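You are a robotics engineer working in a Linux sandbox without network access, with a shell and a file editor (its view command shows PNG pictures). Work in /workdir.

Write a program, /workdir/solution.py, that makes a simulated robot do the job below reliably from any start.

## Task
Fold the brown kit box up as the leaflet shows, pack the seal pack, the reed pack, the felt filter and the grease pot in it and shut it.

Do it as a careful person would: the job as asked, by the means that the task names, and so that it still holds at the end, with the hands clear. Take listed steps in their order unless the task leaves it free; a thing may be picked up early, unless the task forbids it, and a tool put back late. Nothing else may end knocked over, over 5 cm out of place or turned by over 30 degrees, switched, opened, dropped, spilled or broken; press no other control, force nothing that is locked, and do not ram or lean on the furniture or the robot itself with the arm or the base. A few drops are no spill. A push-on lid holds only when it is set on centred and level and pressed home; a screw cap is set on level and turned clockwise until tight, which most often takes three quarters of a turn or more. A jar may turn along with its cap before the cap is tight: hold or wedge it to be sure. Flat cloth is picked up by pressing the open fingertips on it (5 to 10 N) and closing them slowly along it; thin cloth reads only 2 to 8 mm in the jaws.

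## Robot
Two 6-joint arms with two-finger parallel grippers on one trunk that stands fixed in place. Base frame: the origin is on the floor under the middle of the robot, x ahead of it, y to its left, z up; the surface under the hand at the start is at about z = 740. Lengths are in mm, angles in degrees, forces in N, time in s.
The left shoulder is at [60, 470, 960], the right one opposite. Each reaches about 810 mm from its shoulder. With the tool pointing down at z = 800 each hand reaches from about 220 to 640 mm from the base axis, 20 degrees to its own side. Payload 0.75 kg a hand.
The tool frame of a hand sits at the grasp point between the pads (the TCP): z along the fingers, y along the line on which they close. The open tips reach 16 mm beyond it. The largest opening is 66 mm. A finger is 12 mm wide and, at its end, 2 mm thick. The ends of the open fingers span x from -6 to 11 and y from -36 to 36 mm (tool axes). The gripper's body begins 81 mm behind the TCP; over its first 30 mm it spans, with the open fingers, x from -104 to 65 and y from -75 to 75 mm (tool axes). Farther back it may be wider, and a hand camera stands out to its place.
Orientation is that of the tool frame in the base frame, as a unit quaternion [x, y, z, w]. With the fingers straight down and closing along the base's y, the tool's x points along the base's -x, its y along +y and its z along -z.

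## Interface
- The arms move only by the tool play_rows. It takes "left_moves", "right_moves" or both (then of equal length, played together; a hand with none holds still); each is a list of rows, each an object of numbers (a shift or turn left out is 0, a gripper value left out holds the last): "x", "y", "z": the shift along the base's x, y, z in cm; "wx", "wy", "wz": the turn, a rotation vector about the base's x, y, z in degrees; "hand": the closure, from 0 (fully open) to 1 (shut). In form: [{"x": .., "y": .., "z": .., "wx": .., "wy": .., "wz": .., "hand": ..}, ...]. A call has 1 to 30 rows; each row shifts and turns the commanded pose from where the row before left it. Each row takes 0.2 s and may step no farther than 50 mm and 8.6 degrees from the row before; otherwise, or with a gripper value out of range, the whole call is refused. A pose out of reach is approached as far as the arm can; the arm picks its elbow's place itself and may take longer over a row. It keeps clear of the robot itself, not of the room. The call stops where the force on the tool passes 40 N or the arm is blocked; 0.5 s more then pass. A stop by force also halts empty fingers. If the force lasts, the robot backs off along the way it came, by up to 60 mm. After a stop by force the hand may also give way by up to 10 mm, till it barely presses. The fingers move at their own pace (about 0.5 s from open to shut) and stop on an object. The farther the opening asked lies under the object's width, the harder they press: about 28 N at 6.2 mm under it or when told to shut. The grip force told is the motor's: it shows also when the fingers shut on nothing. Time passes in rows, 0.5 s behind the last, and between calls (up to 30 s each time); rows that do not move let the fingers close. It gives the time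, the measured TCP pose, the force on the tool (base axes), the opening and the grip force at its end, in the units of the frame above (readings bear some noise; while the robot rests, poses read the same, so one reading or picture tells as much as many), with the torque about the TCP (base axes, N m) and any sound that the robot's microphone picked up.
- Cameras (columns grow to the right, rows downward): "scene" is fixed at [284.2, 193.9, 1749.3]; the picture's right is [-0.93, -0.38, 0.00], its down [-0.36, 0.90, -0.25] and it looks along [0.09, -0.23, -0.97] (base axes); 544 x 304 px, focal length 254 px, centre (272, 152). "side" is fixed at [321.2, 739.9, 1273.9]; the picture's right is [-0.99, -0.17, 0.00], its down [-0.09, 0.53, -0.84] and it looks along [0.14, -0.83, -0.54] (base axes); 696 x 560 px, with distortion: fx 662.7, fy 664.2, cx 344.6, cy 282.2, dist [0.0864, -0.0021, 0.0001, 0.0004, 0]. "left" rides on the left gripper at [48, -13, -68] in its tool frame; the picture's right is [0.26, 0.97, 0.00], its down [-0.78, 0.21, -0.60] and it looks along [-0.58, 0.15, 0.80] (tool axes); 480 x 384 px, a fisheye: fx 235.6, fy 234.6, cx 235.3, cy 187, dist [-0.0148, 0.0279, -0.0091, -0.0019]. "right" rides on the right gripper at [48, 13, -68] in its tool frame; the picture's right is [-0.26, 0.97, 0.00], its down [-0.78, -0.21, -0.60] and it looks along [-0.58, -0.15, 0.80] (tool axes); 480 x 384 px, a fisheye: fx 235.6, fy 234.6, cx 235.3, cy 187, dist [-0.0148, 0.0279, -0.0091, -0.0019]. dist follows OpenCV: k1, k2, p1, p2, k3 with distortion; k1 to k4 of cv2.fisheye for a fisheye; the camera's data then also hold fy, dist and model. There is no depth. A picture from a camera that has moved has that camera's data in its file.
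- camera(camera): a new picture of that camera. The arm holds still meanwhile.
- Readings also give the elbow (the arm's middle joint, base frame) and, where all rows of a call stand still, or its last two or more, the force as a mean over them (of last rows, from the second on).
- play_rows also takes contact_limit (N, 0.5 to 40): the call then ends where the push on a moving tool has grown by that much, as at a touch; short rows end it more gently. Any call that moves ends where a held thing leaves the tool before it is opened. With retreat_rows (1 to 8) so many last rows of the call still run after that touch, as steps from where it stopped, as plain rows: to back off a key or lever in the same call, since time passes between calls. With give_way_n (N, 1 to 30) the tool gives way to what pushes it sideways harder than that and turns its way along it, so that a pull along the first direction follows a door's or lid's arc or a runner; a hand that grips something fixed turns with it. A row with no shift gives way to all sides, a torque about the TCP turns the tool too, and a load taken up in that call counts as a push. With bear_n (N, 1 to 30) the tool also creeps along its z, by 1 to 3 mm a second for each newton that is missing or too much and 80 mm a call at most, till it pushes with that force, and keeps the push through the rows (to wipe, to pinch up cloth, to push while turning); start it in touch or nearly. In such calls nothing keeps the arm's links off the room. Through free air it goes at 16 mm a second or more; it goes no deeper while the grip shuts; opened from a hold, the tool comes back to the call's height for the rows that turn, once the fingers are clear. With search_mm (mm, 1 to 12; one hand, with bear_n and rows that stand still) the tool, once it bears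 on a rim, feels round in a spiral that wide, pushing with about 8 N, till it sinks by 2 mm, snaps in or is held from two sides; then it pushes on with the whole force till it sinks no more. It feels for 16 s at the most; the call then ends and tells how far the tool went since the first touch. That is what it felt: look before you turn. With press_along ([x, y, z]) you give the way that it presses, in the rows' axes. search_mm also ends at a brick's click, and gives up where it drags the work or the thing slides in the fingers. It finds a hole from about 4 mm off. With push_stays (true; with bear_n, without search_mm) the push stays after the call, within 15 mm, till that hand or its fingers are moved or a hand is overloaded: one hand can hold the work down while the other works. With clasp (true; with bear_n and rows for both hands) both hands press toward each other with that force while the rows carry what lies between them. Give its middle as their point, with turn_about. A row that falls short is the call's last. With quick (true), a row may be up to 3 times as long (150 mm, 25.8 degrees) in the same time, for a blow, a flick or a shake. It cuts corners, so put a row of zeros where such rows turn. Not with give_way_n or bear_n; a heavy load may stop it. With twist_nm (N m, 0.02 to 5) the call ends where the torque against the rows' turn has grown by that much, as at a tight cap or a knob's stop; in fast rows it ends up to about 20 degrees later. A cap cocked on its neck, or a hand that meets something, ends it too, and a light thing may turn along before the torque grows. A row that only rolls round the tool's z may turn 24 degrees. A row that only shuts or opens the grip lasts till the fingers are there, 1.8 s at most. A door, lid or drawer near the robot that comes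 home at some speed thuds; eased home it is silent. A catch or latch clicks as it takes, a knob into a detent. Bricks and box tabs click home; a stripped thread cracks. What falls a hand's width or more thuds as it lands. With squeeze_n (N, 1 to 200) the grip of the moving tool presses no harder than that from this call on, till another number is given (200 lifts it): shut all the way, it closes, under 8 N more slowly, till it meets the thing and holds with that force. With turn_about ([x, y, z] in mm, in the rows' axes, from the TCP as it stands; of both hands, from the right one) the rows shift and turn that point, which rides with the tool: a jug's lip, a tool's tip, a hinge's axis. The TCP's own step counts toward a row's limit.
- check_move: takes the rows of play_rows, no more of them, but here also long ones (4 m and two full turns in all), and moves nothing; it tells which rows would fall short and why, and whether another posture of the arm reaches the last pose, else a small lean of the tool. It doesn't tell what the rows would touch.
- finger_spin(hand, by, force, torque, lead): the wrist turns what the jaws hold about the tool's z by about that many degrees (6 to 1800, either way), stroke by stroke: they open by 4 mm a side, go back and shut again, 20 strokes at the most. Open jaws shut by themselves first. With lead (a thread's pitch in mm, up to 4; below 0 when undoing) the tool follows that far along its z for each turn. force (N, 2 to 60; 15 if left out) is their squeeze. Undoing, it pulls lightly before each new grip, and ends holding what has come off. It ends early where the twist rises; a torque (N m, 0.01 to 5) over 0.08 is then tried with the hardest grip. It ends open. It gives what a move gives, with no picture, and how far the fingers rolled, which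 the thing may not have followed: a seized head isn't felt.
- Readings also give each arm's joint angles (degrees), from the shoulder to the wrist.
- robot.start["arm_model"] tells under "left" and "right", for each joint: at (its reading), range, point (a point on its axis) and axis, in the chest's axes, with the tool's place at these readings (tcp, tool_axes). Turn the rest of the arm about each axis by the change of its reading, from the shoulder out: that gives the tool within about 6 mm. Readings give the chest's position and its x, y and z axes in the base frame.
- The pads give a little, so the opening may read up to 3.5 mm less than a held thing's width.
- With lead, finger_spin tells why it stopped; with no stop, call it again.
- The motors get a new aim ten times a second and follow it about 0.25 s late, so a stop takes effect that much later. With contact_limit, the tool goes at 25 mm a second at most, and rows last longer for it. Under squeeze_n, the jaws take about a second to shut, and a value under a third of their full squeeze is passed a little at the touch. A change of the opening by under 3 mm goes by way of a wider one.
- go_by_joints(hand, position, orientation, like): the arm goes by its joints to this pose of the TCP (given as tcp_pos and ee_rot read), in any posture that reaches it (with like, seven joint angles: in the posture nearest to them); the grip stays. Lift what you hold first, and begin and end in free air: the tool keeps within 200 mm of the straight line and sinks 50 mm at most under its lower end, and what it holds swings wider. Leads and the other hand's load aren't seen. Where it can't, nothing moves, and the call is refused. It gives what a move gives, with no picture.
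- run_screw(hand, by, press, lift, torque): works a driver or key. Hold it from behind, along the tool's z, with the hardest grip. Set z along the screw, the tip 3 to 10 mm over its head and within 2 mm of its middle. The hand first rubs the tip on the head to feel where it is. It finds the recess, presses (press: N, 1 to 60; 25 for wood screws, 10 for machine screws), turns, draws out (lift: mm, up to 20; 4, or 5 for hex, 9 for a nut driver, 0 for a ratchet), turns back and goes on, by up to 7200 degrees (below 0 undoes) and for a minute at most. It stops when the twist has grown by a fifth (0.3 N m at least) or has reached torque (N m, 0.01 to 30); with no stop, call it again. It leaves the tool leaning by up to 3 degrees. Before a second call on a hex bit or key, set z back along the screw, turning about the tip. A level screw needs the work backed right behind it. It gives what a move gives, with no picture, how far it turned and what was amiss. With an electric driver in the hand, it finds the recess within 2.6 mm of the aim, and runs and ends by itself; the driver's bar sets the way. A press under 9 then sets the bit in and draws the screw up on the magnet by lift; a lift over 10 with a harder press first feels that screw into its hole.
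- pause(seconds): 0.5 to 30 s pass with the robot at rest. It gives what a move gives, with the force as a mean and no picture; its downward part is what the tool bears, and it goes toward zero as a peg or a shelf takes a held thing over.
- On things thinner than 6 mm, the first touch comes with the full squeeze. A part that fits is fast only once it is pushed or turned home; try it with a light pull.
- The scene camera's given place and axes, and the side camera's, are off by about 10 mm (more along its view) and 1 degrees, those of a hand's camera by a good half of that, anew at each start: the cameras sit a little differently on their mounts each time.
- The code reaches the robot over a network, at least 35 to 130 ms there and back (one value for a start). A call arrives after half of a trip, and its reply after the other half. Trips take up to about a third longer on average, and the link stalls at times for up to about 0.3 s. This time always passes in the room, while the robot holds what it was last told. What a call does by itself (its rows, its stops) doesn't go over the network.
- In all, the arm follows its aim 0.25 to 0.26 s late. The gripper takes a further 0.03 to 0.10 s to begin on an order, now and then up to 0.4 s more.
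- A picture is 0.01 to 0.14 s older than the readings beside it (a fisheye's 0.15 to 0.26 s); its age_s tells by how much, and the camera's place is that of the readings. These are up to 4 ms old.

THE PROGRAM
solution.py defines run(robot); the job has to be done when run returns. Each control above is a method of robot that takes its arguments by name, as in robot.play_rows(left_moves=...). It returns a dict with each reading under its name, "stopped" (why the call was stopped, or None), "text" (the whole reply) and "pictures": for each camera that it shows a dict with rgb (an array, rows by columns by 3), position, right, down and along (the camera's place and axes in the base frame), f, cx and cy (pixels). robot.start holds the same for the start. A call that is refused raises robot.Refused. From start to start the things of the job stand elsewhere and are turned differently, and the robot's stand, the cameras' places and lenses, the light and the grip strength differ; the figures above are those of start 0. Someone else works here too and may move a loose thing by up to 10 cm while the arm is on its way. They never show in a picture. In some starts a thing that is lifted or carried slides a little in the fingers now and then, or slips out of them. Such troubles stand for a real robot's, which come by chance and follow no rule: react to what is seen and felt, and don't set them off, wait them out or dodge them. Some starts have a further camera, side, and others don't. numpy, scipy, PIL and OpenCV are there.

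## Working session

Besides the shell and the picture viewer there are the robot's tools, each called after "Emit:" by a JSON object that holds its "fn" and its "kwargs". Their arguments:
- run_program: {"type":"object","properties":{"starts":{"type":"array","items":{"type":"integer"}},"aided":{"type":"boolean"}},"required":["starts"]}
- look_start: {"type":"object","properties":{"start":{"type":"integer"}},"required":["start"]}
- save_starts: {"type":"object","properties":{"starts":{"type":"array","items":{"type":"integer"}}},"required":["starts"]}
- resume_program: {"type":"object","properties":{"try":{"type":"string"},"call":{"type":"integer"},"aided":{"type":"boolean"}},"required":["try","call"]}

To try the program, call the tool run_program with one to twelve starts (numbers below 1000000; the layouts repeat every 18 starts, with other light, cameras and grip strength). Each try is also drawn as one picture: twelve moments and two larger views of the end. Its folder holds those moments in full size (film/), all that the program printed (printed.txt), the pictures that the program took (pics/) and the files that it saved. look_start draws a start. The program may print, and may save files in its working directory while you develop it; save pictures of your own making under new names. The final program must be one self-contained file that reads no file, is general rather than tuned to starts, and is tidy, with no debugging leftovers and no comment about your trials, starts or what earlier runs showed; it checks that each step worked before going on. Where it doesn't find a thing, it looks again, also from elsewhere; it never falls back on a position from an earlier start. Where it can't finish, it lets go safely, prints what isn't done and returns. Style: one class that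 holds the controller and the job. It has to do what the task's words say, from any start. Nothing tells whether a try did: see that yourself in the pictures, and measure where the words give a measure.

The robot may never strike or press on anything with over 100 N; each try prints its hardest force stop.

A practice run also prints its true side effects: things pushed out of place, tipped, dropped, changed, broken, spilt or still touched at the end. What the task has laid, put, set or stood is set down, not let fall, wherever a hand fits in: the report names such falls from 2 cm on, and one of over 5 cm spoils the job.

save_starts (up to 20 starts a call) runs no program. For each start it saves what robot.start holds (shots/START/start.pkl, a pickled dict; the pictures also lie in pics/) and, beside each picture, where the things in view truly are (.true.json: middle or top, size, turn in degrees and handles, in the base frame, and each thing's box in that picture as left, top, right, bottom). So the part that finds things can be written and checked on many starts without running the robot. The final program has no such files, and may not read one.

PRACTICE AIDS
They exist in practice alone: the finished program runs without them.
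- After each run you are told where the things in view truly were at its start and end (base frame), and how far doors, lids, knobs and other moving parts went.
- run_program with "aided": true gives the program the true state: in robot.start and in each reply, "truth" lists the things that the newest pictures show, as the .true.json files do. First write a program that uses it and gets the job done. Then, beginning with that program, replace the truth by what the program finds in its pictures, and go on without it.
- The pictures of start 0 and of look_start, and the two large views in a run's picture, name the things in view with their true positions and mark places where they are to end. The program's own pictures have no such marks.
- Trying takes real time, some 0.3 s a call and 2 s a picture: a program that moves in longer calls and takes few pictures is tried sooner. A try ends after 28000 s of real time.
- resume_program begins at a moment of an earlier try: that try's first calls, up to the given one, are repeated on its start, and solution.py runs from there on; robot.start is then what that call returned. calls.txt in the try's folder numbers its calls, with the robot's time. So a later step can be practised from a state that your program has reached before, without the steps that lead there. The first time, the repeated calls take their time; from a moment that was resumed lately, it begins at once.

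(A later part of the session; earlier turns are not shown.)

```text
truly, parts that move: brown kit box left lid wing turns from 90 (shut) to 0 (open) degrees: 0 at the start, 0 to 161 on the way, 94.2 at the end; brown kit box lid turns from 90 (shut) to 0 (open) degrees: 0 at the start, -1 to 94 on the way, 94 at the end; brown kit box back wall turns from 90 (shut) to 0 (open) degrees: -0 at the start, -0.2 to 90.5 on the way, 87.8 at the end; brown kit box left back ear turns from 90 (shut) to 0 (open) degrees: 0 at the start, -62.7 to 145 on the way, 89.5 at the end; brown kit box lid flap turns from 90 (shut) to 0 (open) degrees: 0 at the start, 0 to 123 on the way, 85.7 at the end; brown kit box right lid wing turns from 90 (shut) to 0 (open) degrees: 0 at the start, 0 to 158.8 on the way, 94.7 at the end; brown kit box left side turns from 90 (shut) to 0 (open) degrees: 0 at the start, 0 to 156 on the way, 90.8 at the end; brown kit box right back ear turns from 90 (shut) to 0 (open) degrees: 0 at the start, -68.6 to 143.6 on the way, 89.5 at the end
The box is folded, packed and shut.

start 206: the program ran to its end; ended at 1433 s after 610 calls; force stops 1, the hardest at 40 N; side effects: none; picture: runs/091_start206/film.png
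truly, at the start (base frame, mm): brown kit box middle [449.0, -10.0, 741.0], turned -5.0 degrees; seal pack middle [693.0, 309.0, 750.0], turned 128.0 degrees; brown kit box inside top [450.0, -9.0, 743.0], turned -5.0 degrees; reed pack middle [278.0, 417.0, 749.0], turned 49.0 degrees; felt filter middle [444.0, -274.0, 750.0], turned 49.0 degrees; grease pot middle [439.0, -389.0, 750.0], turned 123.0 degrees; brown kit box left front ear middle [322.0, -106.0, 741.0], turned to -0.0 degrees (shut 90.0, open 0.0); brown kit box front wall middle [439.0, -118.0, 741.0], turned to -0.0 degrees (shut 90.0, open 0.0); brown kit box wall top middle [436.0, -148.0, 741.0], turned to -0.0 degrees (shut 90.0, open 0.0); brown kit box left side middle [332.0, 1.0, 741.0], turned to 0.0 degrees (shut 90.0, open 0.0); brown kit box inner wall middle [434.0, -177.0, 741.0], turned to -0.0 degrees (shut 90.0, open 0.0); brown kit box left back ear middle [342.0, 108.0, 741.0], turned to 0.0 degrees (shut 90.0, open 0.0); brown kit box left lid wing middle [363.0, 214.0, 741.0], turned to 0.0 degrees (shut 90.0, open 0.0); brown kit box back wall middle [460.0, 98.0, 741.0], turned to -0.0 degrees (shut 90.0, open 0.0); brown kit box lid middle [469.0, 200.0, 741.0], turned to 0.0 degrees (shut 90.0, open 0.0); brown kit box right front ear middle [557.0, -128.0, 741.0], turned to -0.0 degrees (shut 90.0, open 0.0)
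truly, at the end (base frame, mm): brown kit box middle [435.0, -65.0, 741.0], turned 0.0 degrees; seal pack middle [405.0, -92.0, 753.0], turned -89.0 degrees; brown kit box inside top [435.0, -63.0, 743.0], turned 0.0 degrees; reed pack middle [472.0, -96.0, 752.0], turned 90.0 degrees; felt filter middle [477.0, -25.0, 753.0], turned 140.0 degrees; grease pot middle [413.0, -27.0, 753.0], turned -146.0 degrees; brown kit box wall top middle [435.0, -143.0, 794.0], turned to 93.1 degrees (shut 90.0, open 0.0); brown kit box left front ear middle [373.0, -143.0, 768.0], turned to 89.6 degrees (shut 90.0, open 0.0); brown kit box front wall middle [435.0, -147.0, 768.0], turned to 89.5 degrees (shut 90.0, open 0.0); brown kit box inner wall middle [435.0, -140.0, 768.0], turned to 86.1 degrees (shut 90.0, open 0.0); brown kit box lid flap middle [435.0, -135.0, 771.0], turned to 86.9 degrees (shut 90.0, open 0.0); brown kit box right front ear middle [497.0, -144.0, 768.0], turned to 89.6 degrees (shut 90.0, open 0.0)
truly, parts that move: brown kit box left front ear turns from 90 (shut) to 0 (open) degrees: -0 at the start, -57.2 to 141.9 on the way, 89.6 at the end; brown kit box front wall turns from 90 (shut) to 0 (open) degrees: -0 at the start, -0.7 to 90.5 on the way, 89.5 at the end; brown kit box wall top turns from 90 (shut) to 0 (open) degrees: -0 at the start, -0 to 97.8 on the way, 93.1 at the end; brown kit box left side turns from 90 (shut) to 0 (open) degrees: 0 at the start, 0 to 154.3 on the way, 90.6 at the end; brown kit box inner wall turns from 90 (shut) to 0 (open) degrees: -0 at the start, -0 to 110 on the way, 86.1 at the end; brown kit box left back ear turns from 90 (shut) to 0 (open) degrees: 0 at the start, -57.2 to 147.4 on the way, 89.5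 at the end; brown kit box left lid wing turns from 90 (shut) to 0 (open) degrees: 0 at the start, 0 to 160.1 on the way, 93.8 at the end; brown kit box back wall turns from 90 (shut) to 0 (open) degrees: -0 at the start, -0.4 to 90.5 on the way, 87.7 at the end
Trying to fold the near wing: a move was stopped: stopped in row 9 (left hand): the force on the tool passed its limit at 40 N (the readings are from after the stop); the commanded pose is now the measured one
The box is folded, packed and shut.

start 207: the program ran to its end; ended at 1346 s after 549 calls; force stops 0; side effects: none; picture: runs/091_start207/film.png
truly, at the start (base frame, mm): brown kit box middle [457.0, -41.0, 741.0], turned -4.0 degrees; seal pack middle [570.0, 359.0, 750.0], turned 47.0 degrees; brown kit box inside top [457.0, -39.0, 743.0], turned -4.0 degrees; reed pack middle [418.0, 416.0, 749.0], turned -150.0 degrees; felt filter middle [558.0, -342.0, 750.0], turned 20.0 degrees; grease pot middle [337.0, -329.0, 750.0], turned 101.0 degrees; brown kit box left lid wing middle [364.0, 180.0, 741.0], turned to 0.0 degrees (shut 90.0, open 0.0); brown kit box left back ear middle [346.0, 74.0, 741.0], turned to 0.0 degrees (shut 90.0, open 0.0); brown kit box left front ear middle [332.0, -141.0, 741.0], turned to -0.0 degrees (shut 90.0, open 0.0); brown kit box left side middle [339.0, -33.0, 741.0], turned to 0.0 degrees (shut 90.0, open 0.0); brown kit box lid middle [471.0, 170.0, 741.0], turned to 0.0 degrees (shut 90.0, open 0.0); brown kit box back wall middle [464.0, 67.0, 741.0], turned to -0.0 degrees (shut 90.0, open 0.0); brown kit box lid flap middle [477.0, 268.0, 741.0], turned to 0.0 degrees (shut 90.0, open 0.0); brown kit box front wall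 middle [450.0, -149.0, 741.0], turned to -0.0 degrees (shut 90.0, open 0.0); brown kit box wall top middle [448.0, -179.0, 741.0], turned to -0.0 degrees (shut 90.0, open 0.0); brown kit box inner wall middle [446.0, -208.0, 741.0], turned to -0.0 degrees (shut 90.0, open 0.0)
truly, at the end (base frame, mm): brown kit box middle [437.0, -62.0, 741.0], turned -1.0 degrees; seal pack middle [409.0, -87.0, 753.0], turned 90.0 degrees; brown kit box inside top [437.0, -60.0, 743.0], turned -1.0 degrees; reed pack middle [476.0, -87.0, 752.0], turned -91.0 degrees; felt filter middle [476.0, -24.0, 753.0], turned 111.0 degrees; grease pot middle [414.0, -25.0, 753.0], turned -168.0 degrees; brown kit box wall top middle [437.0, -140.0, 794.0], turned to 94.1 degrees (shut 90.0, open 0.0); brown kit box left front ear middle [375.0, -140.0, 767.0], turned to 89.6 degrees (shut 90.0, open 0.0); brown kit box front wall middle [436.0, -144.0, 768.0], turned to 89.5 degrees (shut 90.0, open 0.0); brown kit box inner wall middle [437.0, -137.0, 768.0], turned to 85.2 degrees (shut 90.0, open 0.0); brown kit box lid flap middle [437.0, -132.0, 767.0], turned to 85.6 degrees (shut 90.0, open 0.0); brown kit box right front ear middle [499.0, -141.0, 768.0], turned to 89.6 degrees (shut 90.0, open 0.0)
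truly, parts that move: brown kit box left lid wing turns from 90 (shut) to 0 (open) degrees: 0 at the start, 0 to 160 on the way, 93.2 at the end; brown kit box left back ear turns from 90 (shut) to 0 (open) degrees: 0 at the start, -63.9 to 146.6 on the way, 89.5 at the end; brown kit box left front ear turns from 90 (shut) to 0 (open) degrees: -0 at the start, -64 to 142.8 on the way, 89.6 at the end; brown kit box left side turns from 90 (shut) to 0 (open) degrees: 0 at the start, 0 to 156.4 on the way, 91.2 at the end; brown kit box lid turns from 90 (shut) to 0 (open) degrees: 0 at the start, -0.9 to 94.4 on the way, 94.1 at the end; brown kit box back wall turns from 90 (shut) to 0 (open) degrees: -0 at the start, -0.2 to 90.5 on the way, 87.8 at the end; brown kit box lid flap turns from 90 (shut) to 0 (open) degrees: 0 at the start, 0 to 125.2 on the way, 85.6 at the end; brown kit box front wall turns from 90 (shut) to 0 (open) degrees: -0 at the start, -0.9 to 91 on the way, 89.5 at the end
The box is folded, packed and shut.

start 208: the program ran to its end; ended at 1382 s after 551 calls; force stops 0; side effects: none; picture: runs/091_start208/film.png
truly, at the start (base frame, mm): brown kit box middle [428.0, -29.0, 741.0], turned 24.0 degrees; seal pack middle [417.0, 460.0, 750.0], turned 147.0 degrees; brown kit box inside top [428.0, -28.0, 743.0], turned 24.0 degrees; reed pack middle [291.0, 384.0, 749.0], turned -127.0 degrees; felt filter middle [620.0, -365.0, 750.0], turned -68.0 degrees; grease pot middle [550.0, -355.0, 750.0], turned -17.0 degrees; brown kit box left side middle [321.0, -78.0, 741.0], turned to 0.0 degrees (shut 90.0, open 0.0); brown kit box left front ear middle [365.0, -176.0, 741.0], turned to -0.0 degrees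 (shut 90.0, open 0.0); brown kit box front wall middle [473.0, -128.0, 741.0], turned to -0.0 degrees (shut 90.0, open 0.0); brown kit box lid middle [342.0, 163.0, 741.0], turned to 0.0 degrees (shut 90.0, open 0.0); brown kit box wall top middle [485.0, -155.0, 741.0], turned to -0.0 degrees (shut 90.0, open 0.0); brown kit box left back ear middle [277.0, 21.0, 741.0], turned to 0.0 degrees (shut 90.0, open 0.0); brown kit box back wall middle [384.0, 69.0, 741.0], turned to -0.0 degrees (shut 90.0, open 0.0); brown kit box left lid wing middle [243.0, 123.0, 741.0], turned to 0.0 degrees (shut 90.0, open 0.0); brown kit box inner wall middle [497.0, -182.0, 741.0], turned to -0.0 degrees (shut 90.0, open 0.0); brown kit box lid flap middle [302.0, 253.0, 741.0], turned to 0.0 degrees (shut 90.0, open 0.0)
truly, at the end (base frame, mm): brown kit box middle [442.0, -70.0, 741.0], turned 0.0 degrees; seal pack middle [411.0, -95.0, 753.0], turned -90.0 degrees; brown kit box inside top [442.0, -69.0, 743.0], turned 0.0 degrees; reed pack middle [482.0, -93.0, 752.0], turned -91.0 degrees; felt filter middle [482.0, -29.0, 753.0], turned 20.0 degrees; grease pot middle [421.0, -30.0, 753.0], turned 74.0 degrees; brown kit box wall top middle [441.0, -149.0, 794.0], turned to 94.2 degrees (shut 90.0, open 0.0); brown kit box left front ear middle [379.0, -148.0, 768.0], turned to 89.6 degrees (shut 90.0, open 0.0); brown kit box front wall middle [441.0, -152.0, 768.0], turned to 89.5 degrees (shut 90.0, open 0.0); brown kit box inner wall middle [441.0, -145.0, 768.0], turned to 85.0 degrees (shut 90.0, open 0.0); brown kit box lid flap middle [441.0, -140.0, 773.0], turned to 87.7 degrees (shut 90.0, open 0.0); brown kit box right front ear middle [503.0, -149.0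, 768.0], turned to 89.6 degrees (shut 90.0, open 0.0); brown kit box left side middle [350.0, -70.0, 768.0], turned to 90.9 degrees (shut 90.0, open 0.0); brown kit box left lid wing middle [356.0, -66.0, 775.0], turned to 93.7 degrees (shut 90.0, open 0.0); brown kit box lid middle [442.0, -63.0, 795.0], turned to 92.0 degrees (shut 90.0, open 0.0)
truly, parts that move: brown kit box left side turns from 90 (shut) to 0 (open) degrees: 0 at the start, 0 to 157.3 on the way, 90.9 at the end; brown kit box left front ear turns from 90 (shut) to 0 (open) degrees: -0 at the start, -66.9 to 144.8 on the way, 89.6 at the end; brown kit box front wall turns from 90 (shut) to 0 (open) degrees: -0 at the start, -1.2 to 90.9 on the way, 89.5 at the end; brown kit box lid turns from 90 (shut) to 0 (open) degrees: 0 at the start, -1 to 92 on the way, 92 at the end; brown kit box wall top turns from 90 (shut) to 0 (open) degrees: -0 at the start, -0 to 96.6 on the way, 94.2 at the end; brown kit box left back ear turns from 90 (shut) to 0 (open) degrees: 0 at the start, -64.2 to 145.3 on the way, 89.5 at the end; brown kit box back wall turns from 90 (shut) to 0 (open) degrees: -0 at the start, -0.4 to 90.5 on the way, 87.6 at the end; brown kit box left lid wing turns from 90 (shut) to 0 (open) degrees: 0 at the start, 0 to 166.5 on the way, 93.7 at the end
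The box is folded, packed and shut.

start 209: the program ran to its end; ended at 1370 s after 579 calls; force stops 0; side effects: none; picture: runs/091_start209/film.png
truly, at the start (base frame, mm): brown kit box middle [434.0, -36.0, 741.0], turned -4.0 degrees; seal pack middle [582.0, 464.0, 750.0], turned 66.0 degrees; brown kit box inside top [434.0, -34.0, 743.0], turned -4.0 degrees; reed pack middle [444.0, 372.0, 749.0], turned -78.0 degrees; felt filter middle [494.0, -325.0, 750.0], turned -32.0 degrees; grease pot middle [707.0, -245.0, 750.0], turned -163.0 degrees; brown kit box left front ear middle [308.0, -134.0, 741.0], turned to -0.0 degrees (shut 90.0, open 0.0); brown kit box left side middle [316.0, -27.0, 741.0], turned to 0.0 degrees (shut 90.0, open 0.0); brown kit box front wall middle [425.0, -144.0, 741.0], turned to -0.0 degrees (shut 90.0, open 0.0); brown kit box wall top middle [423.0, -174.0, 741.0], turned to -0.0 degrees (shut 90.0, open 0.0); brown kit box inner wall middle [421.0, -203.0, 741.0], turned to -0.0 degrees (shut 90.0, open 0.0); brown kit box left lid wing middle [343.0, 186.0, 741.0], turned to 0.0 degrees (shut 90.0, open 0.0); brown kit box lid middle [450.0, 175.0, 741.0], turned to 0.0 degrees (shut 90.0, open 0.0); brown kit box left back ear middle [324.0, 81.0, 741.0], turned to 0.0 degrees (shut 90.0, open 0.0); brown kit box lid flap middle [457.0, 273.0, 741.0], turned to 0.0 degrees (shut 90.0, open 0.0); brown kit box back wall middle [442.0, 72.0, 741.0], turned to -0.0 degrees (shut 90.0, open 0.0)
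truly, at the end (base frame, mm): brown kit box middle [435.0, -58.0, 741.0], turned -1.0 degrees; seal pack middle [407.0, -82.0, 753.0], turned 89.0 degrees; brown kit box inside top [435.0, -56.0, 743.0], turned -1.0 degrees; reed pack middle [473.0, -87.0, 752.0], turned 89.0 degrees; felt filter middle [476.0, -19.0, 753.0], turned 57.0 degrees; grease pot middle [413.0, -14.0, 753.0], turned -38.0 degrees; brown kit box wall top middle [434.0, -136.0, 794.0], turned to 92.5 degrees (shut 90.0, open 0.0); brown kit box left front ear middle [372.0, -135.0, 768.0], turned to 89.6 degrees (shut 90.0, open 0.0); brown kit box front wall middle [434.0, -139.0, 768.0], turned to 89.5 degrees (shut 90.0, open 0.0); brown kit box inner wall middle [434.0, -132.0, 768.0], turned to 86.7 degrees (shut 90.0, open 0.0); brown kit box lid flap middle [434.0, -128.0, 772.0], turned to 87.2 degrees (shut 90.0, open 0.0); brown kit box right front ear middle [496.0, -137.0, 768.0], turned to 89.6 degrees (shut 90.0, open 0.0)
truly, parts that move: brown kit box left front ear turns from 90 (shut) to 0 (open) degrees: -0 at the start, -54.1 to 143.3 on the way, 89.6 at the end; brown kit box left side turns from 90 (shut) to 0 (open) degrees: 0 at the start, 0 to 153.5 on the way, 90.5 at the end; brown kit box front wall turns from 90 (shut) to 0 (open) degrees: -0 at the start, -0.1 to 91.2 on the way, 89.5 at the end; brown kit box wall top turns from 90 (shut) to 0 (open) degrees: -0 at the start, -0 to 97 on the way, 92.5 at the end; brown kit box inner wall turns from 90 (shut) to 0 (open) degrees: -0 at the start, -0 to 110.1 on the way, 86.7 at the end; brown kit box left lid wing turns from 90 (shut) to 0 (open) degrees: 0 at the start, 0 to 159.1 on the way, 93.5 at the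 end; brown kit box lid turns from 90 (shut) to 0 (open) degrees: 0 at the start, -0.9 to 92.5 on the way, 92.5 at the end; brown kit box left back ear turns from 90 (shut) to 0 (open) degrees: 0 at the start, -54.1 to 146.3 on the way, 89.5 at the end
The box is folded, packed and shut.

start 210: the program ran to its end; ended at 1402 s after 571 calls; force stops 0; side effects: none; picture: runs/091_start210/film.png
truly, at the start (base frame, mm): brown kit box middle [409.0, -28.0, 741.0], turned -171.0 degrees; seal pack middle [495.0, 354.0, 750.0], turned -125.0 degrees; brown kit box inside top [409.0, -30.0, 743.0], turned -171.0 degrees; reed pack middle [653.0, 356.0, 749.0], turned -38.0 degrees; felt filter middle [459.0, -431.0, 750.0], turned 19.0 degrees; grease pot middle [387.0, -447.0, 750.0], turned -8.0 degrees; brown kit box back wall middle [426.0, -135.0, 741.0], turned to -0.0 degrees (shut 90.0, open 0.0); brown kit box right back ear middle [309.0, -153.0, 741.0], turned to 0.0 degrees (shut 90.0, open 0.0); brown kit box lid middle [442.0, -237.0, 741.0], turned to 0.0 degrees (shut 90.0, open 0.0); brown kit box right lid wing middle [337.0, -257.0, 741.0], turned to 0.0 degrees (shut 90.0, open 0.0); brown kit box right side middle [292.0, -47.0, 741.0], turned to 0.0 degrees (shut 90.0, open 0.0); brown kit box lid flap middle [458.0, -334.0, 741.0], turned to 0.0 degrees (shut 90.0, open 0.0); brown kit box left lid wing middle [549.0, -223.0, 741.0], turned to 0.0 degrees (shut 90.0, open 0.0); brown kit box left back ear middle [543.0, -116.0, 741.0], turned to 0.0 degrees (shut 90.0, open 0.0); brown kit box inner wall middle [383.0, 137.0, 741.0], turned to -0.0 degrees (shut 90.0, open 0.0); brown kit box wall top middle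 [388.0, 108.0, 741.0], turned to -0.0 degrees (shut 90.0, open 0.0)
truly, at the end (base frame, mm): brown kit box middle [434.0, 67.0, 741.0], turned -180.0 degrees; seal pack middle [461.0, 92.0, 753.0], turned 90.0 degrees; brown kit box inside top [434.0, 66.0, 743.0], turned -180.0 degrees; reed pack middle [394.0, 95.0, 752.0], turned 89.0 degrees; felt filter middle [394.0, 27.0, 753.0], turned -69.0 degrees; grease pot middle [453.0, 25.0, 753.0], turned -98.0 degrees; brown kit box wall top middle [434.0, 146.0, 794.0], turned to 93.8 degrees (shut 90.0, open 0.0); brown kit box right front ear middle [372.0, 146.0, 768.0], turned to 89.6 degrees (shut 90.0, open 0.0); brown kit box front wall middle [434.0, 149.0, 768.0], turned to 89.5 degrees (shut 90.0, open 0.0); brown kit box inner wall middle [434.0, 142.0, 768.0], turned to 85.4 degrees (shut 90.0, open 0.0); brown kit box lid flap middle [434.0, 138.0, 770.0], turned to 86.5 degrees (shut 90.0, open 0.0); brown kit box left front ear middle [496.0, 146.0, 768.0], turned to 89.6 degrees (shut 90.0, open 0.0)
truly, parts that move: brown kit box back wall turns from 90 (shut) to 0 (open) degrees: -0 at the start, -0.7 to 90.5 on the way, 87.7 at the end; brown kit box right back ear turns from 90 (shut) to 0 (open) degrees: 0 at the start, -40.1 to 145.7 on the way, 89.5 at the end; brown kit box lid turns from 90 (shut) to 0 (open) degrees: 0 at the start, -0.9 to 93.3 on the way, 93.3 at the end; brown kit box right lid wing turns from 90 (shut) to 0 (open) degrees: 0 at the start, 0 to 159.4 on the way, 93.5 at the end; brown kit box right side turns from 90 (shut) to 0 (open) degrees: 0 at the start, 0 to 149.7 on the way, 90.9 at the end; brown kit box lid flap turns from 90 (shut) to 0 (open) degrees: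 0 at the start, 0 to 124.8 on the way, 86.5 at the end; brown kit box left lid wing turns from 90 (shut) to 0 (open) degrees: 0 at the start, 0 to 166.8 on the way, 99.6 at the end; brown kit box left back ear turns from 90 (shut) to 0 (open) degrees: 0 at the start, -72.1 to 143.2 on the way, 89.5 at the end
The box is folded, packed and shut.

start 211: the program ran to its end; ended at 1452 s after 629 calls; force stops 0; side effects: none; picture: runs/091_start211/film.png
truly, at the start (base frame, mm): brown kit box middle [422.0, -21.0, 741.0], turned 10.0 degrees; seal pack middle [563.0, 314.0, 750.0], turned 174.0 degrees; brown kit box inside top [422.0, -19.0, 743.0], turned 10.0 degrees; reed pack middle [351.0, 366.0, 749.0], turned 168.0 degrees; felt filter middle [306.0, -240.0, 750.0], turned -142.0 degrees; grease pot middle [504.0, -272.0, 750.0], turned -160.0 degrees; brown kit box left front ear middle [325.0, -147.0, 741.0], turned to -0.0 degrees (shut 90.0, open 0.0); brown kit box left back ear middle [287.0, 65.0, 741.0], turned to 0.0 degrees (shut 90.0, open 0.0); brown kit box left lid wing middle [279.0, 172.0, 741.0], turned to 0.0 degrees (shut 90.0, open 0.0); brown kit box left side middle [306.0, -41.0, 741.0], turned to 0.0 degrees (shut 90.0, open 0.0); brown kit box front wall middle [441.0, -127.0, 741.0], turned to -0.0 degrees (shut 90.0, open 0.0); brown kit box wall top middle [446.0, -157.0, 741.0], turned to -0.0 degrees (shut 90.0, open 0.0); brown kit box inner wall middle [451.0, -186.0, 741.0], turned to -0.0 degrees (shut 90.0, open 0.0); brown kit box back wall middle [403.0, 86.0, 741.0], turned to -0.0 degrees (shut 90.0, open 0.0); brown kit box lid middle [385.0, 187.0, 741.0], turned to 0.0 degrees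 (shut 90.0, open 0.0); brown kit box lid flap middle [368.0, 284.0, 741.0], turned to 0.0 degrees (shut 90.0, open 0.0)
truly, at the end (base frame, mm): brown kit box middle [432.0, -71.0, 741.0], turned -1.0 degrees; seal pack middle [401.0, -98.0, 753.0], turned -89.0 degrees; brown kit box inside top [432.0, -70.0, 743.0], turned -1.0 degrees; reed pack middle [470.0, -101.0, 752.0], turned -91.0 degrees; felt filter middle [472.0, -32.0, 753.0], turned -52.0 degrees; grease pot middle [412.0, -34.0, 753.0], turned -68.0 degrees; brown kit box wall top middle [431.0, -150.0, 794.0], turned to 93.8 degrees (shut 90.0, open 0.0); brown kit box left front ear middle [369.0, -149.0, 767.0], turned to 89.6 degrees (shut 90.0, open 0.0); brown kit box front wall middle [431.0, -153.0, 768.0], turned to 89.5 degrees (shut 90.0, open 0.0); brown kit box inner wall middle [431.0, -146.0, 768.0], turned to 85.4 degrees (shut 90.0, open 0.0); brown kit box lid flap middle [431.0, -142.0, 772.0], turned to 87.3 degrees (shut 90.0, open 0.0); brown kit box right front ear middle [493.0, -151.0, 768.0], turned to 89.6 degrees (shut 90.0, open 0.0); brown kit box left side middle [341.0, -70.0, 768.0], turned to 91.2 degrees (shut 90.0, open 0.0); brown kit box left lid wing middle [346.0, -66.0, 774.0], turned to 93.7 degrees (shut 90.0, open 0.0)
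truly, parts that move: brown kit box left front ear turns from 90 (shut) to 0 (open) degrees: -0 at the start, -57.3 to 144.5 on the way, 89.6 at the end; brown kit box left back ear turns from 90 (shut) to 0 (open) degrees: 0 at the start, -57.3 to 146.9 on the way, 89.5 at the end; brown kit box left lid wing turns from 90 (shut) to 0 (open) degrees: 0 at the start, 0 to 164 on the way, 93.7 at the end; brown kit box left side turns from 90 (shut) to 0 (open) degrees: 0 at the start, 0 to 154.4 on the way, 91.2 at the end; brown kit box front wall turns from 90 (shut) to 0 (open) degrees: -0 at the start, -0.1 to 91.2 on the way, 89.5 at the end; brown kit box wall top turns from 90 (shut) to 0 (open) degrees: -0 at the start, -0 to 97.1 on the way, 93.8 at the end; brown kit box inner wall turns from 90 (shut) to 0 (open) degrees: -0 at the start, -0 to 110.9 on the way, 85.4 at the end; brown kit box back wall turns from 90 (shut) to 0 (open) degrees: -0 at the start, -0.1 to 90.5 on the way, 87.6 at the end
The box is folded, packed and shut.
```

View /workdir/runs/091_start201/film.png

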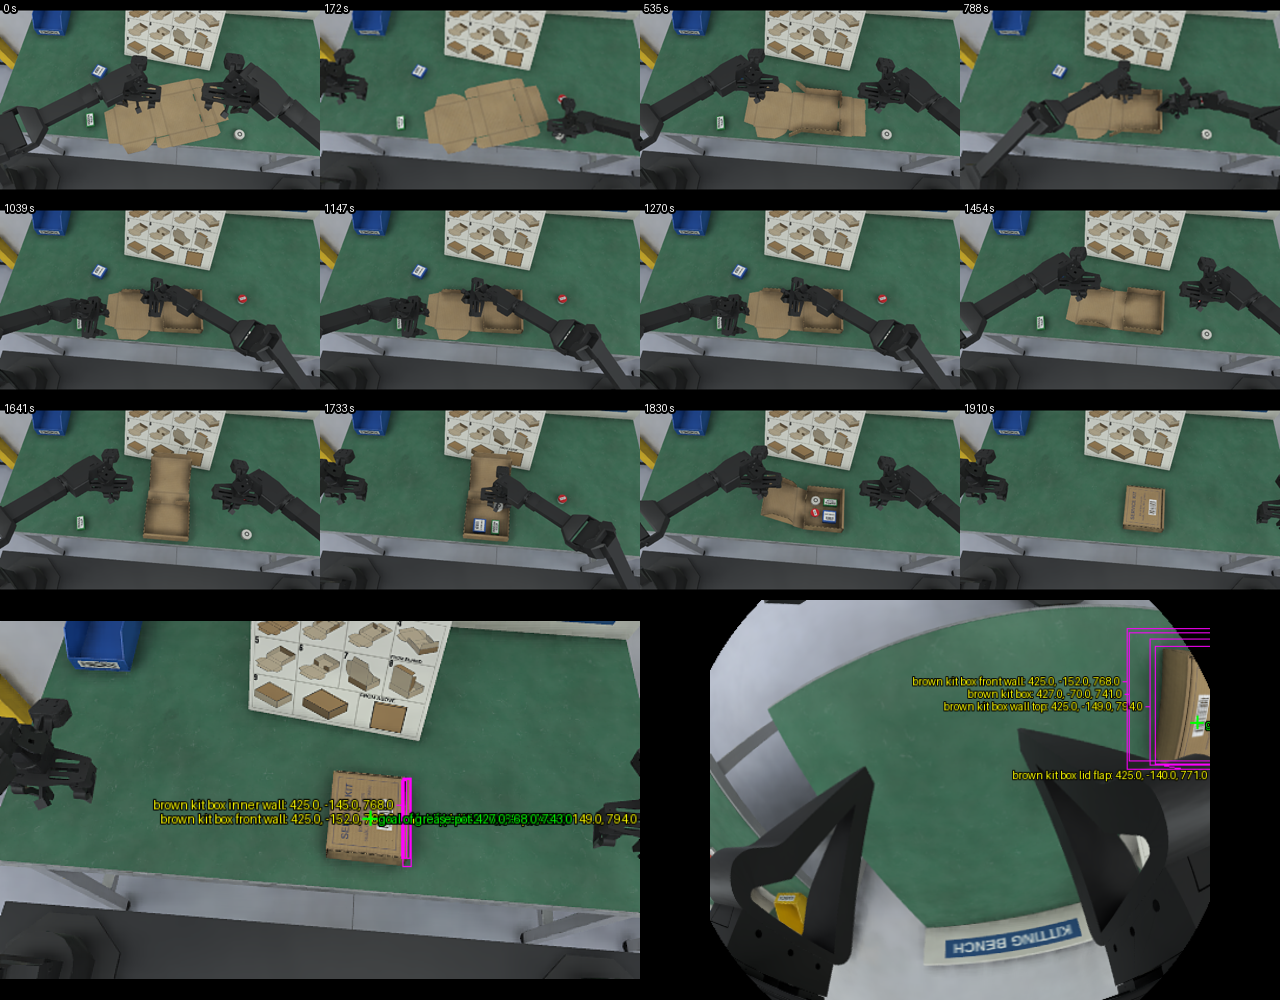

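```bash
cd /workdir && mkdir -p tmp/ctx12 && cp solution.py tmp/ctx12/final091.py && ls runs/091_start201 runs/091_start201/film && ls runs/091_start201/pics | wc -l && ls *.png dev/*.png tmp/*leaf* 2>/dev/null | head -20; grep -n "    def \|^def \|^class " kit.py
```

```text
runs/091_start201:
calls.txt
film
film.png
pics
printed.txt
solution.py

runs/091_start201/film:
00_0s.png
01_172s.png
02_535s.png
03_788s.png
04_1039s.png
05_1147s.png
06_1270s.png
07_1454s.png
08_1641s.png
09_1733s.png
10_1830s.png
11_1910s.png
332
dev/blank.png
39:def sin(degrees):
43:def cos(degrees):
47:def unit(vector):
51:def about_z(degrees):
56:def about_y(degrees):
61:def turned(vector):
65:def turn_between(start, end):
69:def leaning(u, v):
74:def bench_pose(point, fingers, camera, gap):
81:def home_pose(hand):
85:def forward(hand, q):
95:def inverse(hand, pose):
108:def within_reach(hand, pose, reach=592.0):
118:def pose_at(hand, q, gap=0.0):
123:def spare(q):
128:def with_wrist_set(hand, tip, q):
134:def moments(hand, q, push):
148:def raised(pose, height, **changes):
152:def clearance(pose, points):
168:def blank():
169:    def strip(half, near, far, far_half=None):
199:def width(name):
205:def crease_angle(name, angles):
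211:def folded(name, angles):
221:def on_panel(name, angles, out, along=0.0, off=0.0):
228:def rim(outline):
242:def box_shape(angles):
253:def is_round(thing):
257:def thing_points(thing, place, floor=0.0):
271:def colours(rgb):
289:def project(view, points):
303:def cover(view, polygons):
311:def sample(image, pixels):
315:def box_cover(view, points):
320:def box_edges(view, points, radius):
344:def edge_misses(view, points, edges):
349:def climb(score, start, steps, rounds):
362:def softened(misses, scale):
367:def filled(view, mask):
377:def thing_evidence(view, thing):
388:def thing_cover(view, thing, place, floor=0.0):
392:def spot(view, thing):
432:class Setback(Exception):
436:class KitBoxJob:
437:    def __init__(self, robot):
454:    def steps(self):
465:    def run(self):
472:    def attempt(self, what, step):
483:    def recover(self):
491:    def let_go(self):
499:    def joints(self, hand):
503:    def measured(self, hand):
506:    def aimed(self, hand):
510:    def adopt(self, hand):
516:    def resting_command(self, hand):
521:    def command(self, hand, aim, gap, push):
529:    def leeway(self, hand, pose):
532:    def rows(self, commands):
546:    def play(self, tracks, **options):
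572:    def move(self, paths, step=20.0, turn=6.0, **options):
587:    def go(self, hand, *poses, **options):
590:    def swing(self, goals):
605:    def anchor(self, hand):
612:    def wait(self, seconds):
616:    def rise(self, hand, height=90):
629:    def travel(self, hand, goal, height=90):
636:    def home(self):
643:    def hand(self):
647:    def frame(self, place=None):
651:    def local(self, point):
655:    def station(self, x, y, turn):
658:    def pose(self, point, fingers, camera, gap=0.0, finger=None, push=(0, 0, 0), place=None):
666:    def box_points(self, place=None, angles=None):
671:    def view(self, camera):
675:    def seen(self, camera, picture, joints):
680:    def placed(self, view):
689:    def box_match(self, views, place, angles=None):
694:    def box_shows(self, views):
698:    def find_blank(self, views):
705:    def calibrate(self):
719:    def survey(self):
731:    def fit_errors(self, views):
733:        def apply(x):
745:    def fit_edges(self, views, apply, start, usual, radii):
747:        def misses(x):
760:    def look_at_box(self):
775:    def track(self, views):
776:        def apply(x):
779:        def match(x):
795:    def check_unmoved(self):
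803:    def check_fold(self, slack):
810:    def hold(self, hand, u, v, fingers, camera, newtons=26, towards=np.zeros(3)):
817:    def steady(self, newtons=18):
824:    def handles(self):
831:    def bring_box(self, station, tolerance=(8, 12, 3)):
833:        def progress(handle):
854:    def at_edge(self, name, along, fingers, camera, angle=0.0, strut=0.0, lift=0.0, below=0.0, beyond=0.0):
865:    def lag(self, hand):
868:    def engage(self, hand, at):
878:    def prise(self, hand, name, at, upto, strut):
894:    def fold_up(self, hand, name, at, upto, press, dwell, prised=30, strut=18):
909:    def fold_side(self):
911:        def edge(side, end):
916:        def room(way):
930:    def fold_ear(self, end, side):
934:        def at(angle, gap, push=0.0, upright=88):
954:    def behind(self, name, angles, reach, under=0.0, off=0.0, push=1.5, lean=50.0, gap=0.0):
961:    def fold_front(self):
980:    def clicked(self):
983:    def bend_inner_wall(self):
991:    def raise_front(self):
996:        def at(wall, under, bent=0.0, off=0.0, gap=0.0):
1006:    def roll_front(self):
1008:        def at(v, z, lean, gap, inward, down):
1020:    def hook_tabs(self):
1022:        def at(z, gap, lift=0.0):
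1035:    def fold_wing(self, side):
1045:    def fold_flap(self):
1054:    def fold_back(self):
1066:    def lift_lid(self):
1068:        def at(angle, gap):
1080:    def behind_lid(self, wall, lid=0.0, reach=153.0, off=2.0, **options):
1083:    def push_lid_up(self, start):
1089:    def shut(self):
1091:        def at(lid, push=5.0):
1095:        def tuck(lid, flap, off=0.0, push=0.0):
1117:    def note(self, name, views):
1125:    def look_for(self, name, hand):
1129:    def search(self, name, near):
1138:    def hand_for(self, y):
1145:    def obstacles(self, but):
1149:    def in_box(self, name):
1153:    def grasp_for(self, name, hand):
1176:    def pick(self, name):
1207:    def check_held(self):
1212:    def set_down(self, pose):
1219:    def release(self, hand, thing):
1224:    def put_back(self):
1234:    def work_zone(self):
1241:    def set_aside(self, name, hand, grasp):
1262:    def make_room(self):
1273:    def pack(self, name):
1296:    def slid(self, hand, thing):
1301:        def match(shift):
1307:    def check_packing(self):
1320:def run(robot):
```

```bash
cd /workdir && sed -n 410,665p kit.py
```

```text
# Where each hand looks at the blank from: x, y towards its own side, height, lean ahead and inward, roll.
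SURVEY = [(440, 170, 150, 10, 12, -150), (400, 200, 110, 0, 0, -70), (380, 230, 200, 0, 0, 0), (430, 180, 100, -15, 45, 0),
          (370, 60, 120, -5, 12, 10), (440, 150, 70, 0, 10, 40), (330, 40, 130, 0, 20, 90), (430, -70, 130, 12, 33, 90),
          (520, 90, 110, 0, 33, 85)]
# Where a hand looks for a thing from: x, y, lean ahead.
LOOKOUTS = [(x, y, lean) for x, lean in ((310, 0), (440, 14), (560, 30)) for y in (-450, -270, -90, 90, 270, 450)]

# Where the box is to stand: x, y towards the lid's side, and how far the lid is turned away from the robot.
FOR_SIDE = {"far": (420, -55, 0), "near": (445, -50, 0)}
FOR_FRONT, FOR_LID, FOR_PACKING = (436, -52, 0), (430, -65, 0), (375, 0, 90)

# Heights through which a fingertip takes the edge of a flat panel; it starts slowly so as not to slip off.
RISE = 5.5 * (1.045 ** np.arange(60) - 1)

# Stages of rolling the inner wall in: v and z of the outer fingertip, lean, opening, push inward and push down.
# The first of the two creases at the wall's top gives only if the inner fingertip begins by pressing close to them.
FIRST_BEND = [(-119, 29, 48, 50, 2, 0), (-114, 28, 48, 50, 5, 1), (-107, 26, 48, 50, 10, 8), (-99, 24, 48, 46, 8, 13),
              (-93, 25, 44, 40, 5, 14)]
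BEND_AGAIN = [(-105, 28, 48, OPEN, 2, 0), (-83, 36, 48, 56, 8, 2), (-83, 36, 39, 40, 7, 6)]
ROLL = [(-83, 30, 30, 40, 4, 6), (-83, 28, 20, 37, 4, 6), (-83, 25, 12, 29, 4, 5), (-83, 19, 4, 22, 3, 3)]


class Setback(Exception):
    """A step did not go as it should."""


class KitBoxJob:
    def __init__(self, robot):
        self.robot, self.reading = robot, robot.start
        self.arms = {hand: SimpleNamespace(offset=np.zeros(6)) for hand in HANDS}
        for hand in HANDS:
            self.adopt(hand)
        self.mounts = {}
        for camera, picture in robot.start["pictures"].items():
            origin, axes = forward(camera, self.joints(camera))[:2] if camera in HANDS else (np.zeros(3), np.eye(3))
            self.mounts[camera] = SimpleNamespace(
                place=axes.T @ (picture["position"] - origin), error=np.zeros(6),
                axes=axes.T @ np.array([picture["right"], picture["down"], picture["along"]]).T)
        self.lid_side, self.place = 1, np.array([440.0, 0, 0])  # 1: at yaw 0 the lid is towards the left arm
        self.angles = {name: 0.0 for name in PANELS if name not in ("base", "wall top")}
        self.folding = {}  # the angles that the fold in hand is to leave
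        self.places, self.heard, self.carrying, self.slips = {}, "", None, Counter()

    # ------------------------------------------------------------ the job
    def steps(self):
        return [("find the flat box", self.calibrate), ("make room on the bench", self.make_room),
                ("fold up one side", self.fold_side), ("fold up the other side", self.fold_side),
                *[(f"turn in the {side} front ear", partial(self.fold_ear, "front", side)) for side in SIDES],
                ("roll the front wall in", self.fold_front),
                *[(f"turn in the {side} back ear", partial(self.fold_ear, "back", side)) for side in SIDES],
                *[(f"fold the {side} wing", partial(self.fold_wing, side)) for side in SIDES],
                ("fold the flap", self.fold_flap), ("raise the back wall", self.fold_back),
                *[(f"pack the {name}", partial(self.pack, name)) for name in THINGS],
                ("check the packing", self.check_packing), ("shut the lid", self.shut)]

    def run(self):
        steps = self.steps()
        while steps and self.attempt(*steps[0]):
            steps.pop(0)
        self.attempt("take the hands away", self.home)
        print("Not done: " + ", ".join(what for what, _ in steps) if steps else "The box is folded, packed and shut.")

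    def attempt(self, what, step):
        for _ in range(7):
            try:
                step()
                self.folding = {}
                return True
            except (Setback, self.robot.Refused) as trouble:
                print(f"Trying to {what}: {trouble}")
                self.recover()
        return False

    def recover(self):
        """Put down what is carried, let go of the card and see how the box now stands."""
        for action in (self.put_back, self.let_go, self.look_at_box):
            try:
                action()
            except (Setback, self.robot.Refused) as trouble:
                print(f"While letting go: {trouble}")

    def let_go(self):
        for hand in HANDS:
            now = self.aimed(hand)
            if now.tip[2] < BENCH + 150:
                now = Pose(now.tip, now.axes, 35 if 0.5 < self.measured(hand).gap < 25 else now.gap)
                self.go(hand, now, now, now, now._replace(tip=now.tip - 30 * now.axes[:, 2]), squeeze_n=200)

    # ------------------------------------------------------------ moving the arms
    def joints(self, hand):
        q = np.array(self.reading[f"{hand}_joint angles"])[[0, 1, 3, 4, 5, 6]]
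        return q * [-1, 1, 1, -1, 1, -1] if hand == "left" else q

    def measured(self, hand):
        return pose_at(hand, self.joints(hand) + self.arms[hand].offset, self.reading[f"{hand}_opening"])

    def aimed(self, hand):
        arm = self.arms[hand]
        return pose_at(hand, arm.aim + arm.offset, arm.gap)._replace(push=arm.push)

    def adopt(self, hand):
        """Take the measured pose as the aim, as the robot does at the start and after a stop."""
        arm, q = self.arms[hand], self.joints(hand)
        arm.aim, arm.drift, arm.gap, arm.push = q, np.zeros(6), self.reading[f"{hand}_opening"], np.zeros(3)
        arm.command = self.resting_command(hand)

    def resting_command(self, hand):
        self.arms[hand].anchored = False
        q = self.joints(hand)
        return (*forward(hand, q - SAG * moments(hand, q, np.zeros(3))[0])[:2], self.reading[f"{hand}_opening"])

    def command(self, hand, aim, gap, push):
        """The TCP, axes and opening to ask for so that the joints get to `aim` against their sag and friction."""
        arm, (weight, effort) = self.arms[hand], moments(hand, aim, push)
        arm.drift = np.clip(arm.drift + (aim - arm.aim) / 0.15, -1, 1)
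        arm.aim, arm.gap, arm.push = aim, gap, push
        drag = arm.drift * (DRAG + DRAG_PER_LOAD * np.abs(effort - weight))
        return (*forward(hand, aim + GIVE * effort - SAG * weight + drag)[:2], gap)

    def leeway(self, hand, pose):
        return spare(inverse(hand, pose) - self.arms[hand].offset)

    def rows(self, commands):
        """The rows from the hands' last commands to these, as many as their limits call for."""
        steps = {hand: np.r_[(tcp - self.arms[hand].command[0]) / 10, turn_between(self.arms[hand].command[1], axes)]
                 for hand, (tcp, axes, _) in commands.items()}
        count = 1 + int(max(max(np.linalg.norm(s[:3]) / 4.5, np.linalg.norm(s[3:]) / 8.4) for s in steps.values()))
        rows = {}
        for hand, (tcp, axes, gap) in commands.items():
            arm, row = self.arms[hand], dict(zip(("x", "y", "z", "wx", "wy", "wz"), (steps[hand] / count).tolist()))
            if abs(gap - arm.command[2]) > 3.2 or gap == 0 != arm.command[2]:
                row["hand"] = float(np.clip(1 - gap / OPEN, 0, 1))
            arm.command = tcp, axes, gap if "hand" in row else arm.command[2]
            rows[f"{hand}_moves"] = row
        return [rows] * count

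    def play(self, tracks, **options):
        """Play a list of (joint angles, gap, push) for each hand."""
        for hand, track in tracks.items():
            if any(np.any(q < JOINT_MIN + 2) or np.any(q > JOINT_MAX - 2) for q, _, _ in track):
                raise Setback(f"the {hand} arm cannot reach")
        plan = [{hand: self.command(hand, *step) for hand, step in zip(tracks, steps)} for steps in zip(*tracks.values())]
        while plan:
            idle = {hand: arm.command for hand, arm in self.arms.items()}
            rows, left = [], []
            while plan and len(rows) < 27:
                new = self.rows(plan[0])
                rows, left, plan = rows + new, left + [plan] * len(new), plan[1:]
            self.reading = self.robot.play_rows(**{key: [row[key] for row in rows] for key in rows[0]}, **options)
            self.heard += self.reading["text"]
            stopped = self.reading["stopped"]
            if stopped and "left the tool" in stopped and not self.carrying:
                # card that folds between the fingers is taken for a thing that slips out of them
                row = re.search(r"row (\d+)", self.reading["text"])
                plan = [{**idle, **commands} for commands in left[min(int(row[1]), len(left) - 1) if row else -1]]
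                for hand, arm in self.arms.items():
                    arm.command = self.resting_command(hand)
            elif stopped or "out of reach" in self.reading["text"]:
                for hand in HANDS:
                    self.adopt(hand)
                raise Setback(f"a move was stopped: {stopped}")

    def move(self, paths, step=20.0, turn=6.0, **options):
        """Move hands in straight lines through their lists of poses, by at most `step` and `turn` a row."""
        last, tracks = {hand: self.aimed(hand) for hand in paths}, {hand: [] for hand in paths}
        for goals in zip(*paths.values()):
            legs = {hand: (goal.tip - last[hand].tip, turn_between(last[hand].axes, goal.axes))
                    for hand, goal in zip(paths, goals)}
            count = 1 + int(max(max(np.linalg.norm(d) / step, np.linalg.norm(w) / turn) for d, w in legs.values()))
            for (hand, (d, w)), goal in zip(legs.items(), goals):
                for t in np.arange(1, count + 1) / count:
                    pose = Pose(last[hand].tip + t * d, turned(t * w) @ last[hand].axes, goal.gap)
                    push = last[hand].push + t * (goal.push - last[hand].push)
                    tracks[hand].append((inverse(hand, pose) - self.arms[hand].offset, goal.gap, push))
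                last[hand] = goal
        self.play(tracks, **options)

    def go(self, hand, *poses, **options):
        self.move({hand: poses}, **options)

    def swing(self, goals):
        """Take hands through free air to new poses: the tips go straight, the wrists turn the way their joints allow."""
        tracks, ends = {}, {hand: inverse(hand, goal) - self.arms[hand].offset for hand, goal in goals.items()}
        count = 2 + int(max(max(np.linalg.norm(goals[hand].tip - self.aimed(hand).tip) / 30,
                                np.linalg.norm(ends[hand] - self.arms[hand].aim) / 4.5) for hand in goals))
        for hand, goal in goals.items():
            arm = self.arms[hand]
            way = list(zip(np.linspace(self.aimed(hand).tip, goal.tip, count + 1)[1:],
                           np.linspace(arm.aim, ends[hand], count + 1)[1:] + arm.offset))
            joints = [inverse(hand, Pose(tip, forward(hand, q)[1], 0)) for tip, q in way]
            if min(spare(q - arm.offset) for q in joints) < -1:
                joints = [with_wrist_set(hand, tip, q) for tip, q in way]
            tracks[hand] = [(q - arm.offset, goal.gap, goal.push) for q in joints]
        self.play(tracks)

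    def anchor(self, hand):
        """Give the robot the command anew as a whole pose, so that rows start from a known one."""
        tcp, axes, _ = self.arms[hand].command
        self.arms[hand].anchored = True
        self.reading = self.robot.go_by_joints(hand=hand, position=tcp.tolist(),
                                               orientation=Rotation.from_matrix(axes).as_quat().tolist())

    def wait(self, seconds):
        self.reading = self.robot.pause(seconds=seconds)
        self.heard += self.reading["text"]

    def rise(self, hand, height=90):
        """Ease off any push, then go straight up."""
        now = self.aimed(hand)
        poses = [raised(now, 2 * (1 - t), push=now.push * t) for t in (0.66, 0.33, 0)] if now.push.any() else []
        for level in (min(height, 90), height):
            if now.tip[2] < BENCH + level - 5:
                now = within_reach(hand, Pose(np.r_[now.tip[:2], BENCH + level], now.axes, now.gap))
                poses.append(now)
        if poses:
            self.go(hand, *poses)
        if not self.arms[hand].anchored:
            self.anchor(hand)

    def travel(self, hand, goal, height=90):
        """Go to a pose from above."""
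        self.rise(hand, height)
        self.swing({hand: within_reach(hand, raised(goal, max(0, BENCH + height - goal.tip[2])))})
        if goal.tip[2] < BENCH + height:
            self.go(hand, goal)

    def home(self):
        for hand in HANDS:
            self.rise(hand, 220)
        self.swing({hand: home_pose(hand) for hand in HANDS})

    # ------------------------------------------------------------ places on the box
    @property
    def hand(self):
        """The hands at the two ends of the box."""
        return dict(zip(("back", "front"), list(HANDS)[::self.lid_side]))

    def frame(self, place=None):
        x, y, yaw = self.place if place is None else place
        return np.array([x, y, BENCH]), about_z(yaw) * [1, self.lid_side, 1]

    def local(self, point):
        origin, axes = self.frame()
        return (point - origin) @ axes

    def station(self, x, y, turn):
        return np.array([x, y * self.lid_side, -turn * self.lid_side], float)

    def pose(self, point, fingers, camera, gap=0.0, finger=None, push=(0, 0, 0), place=None):
        """A pose from box coordinates: the tips' middle is at `point`, or else the tip that lies towards `finger`."""
        origin, axes = self.frame(place)
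        tip, tool = bench_pose(origin * [1, 1, 0] + axes @ point, axes @ fingers, axes @ camera, gap)[:2]
        if finger is not None:
            tip = tip - tool[:, 1] * gap / 2 * np.sign(tool[:, 1] @ axes @ finger)
        return Pose(tip, tool, gap, axes @ push)
```

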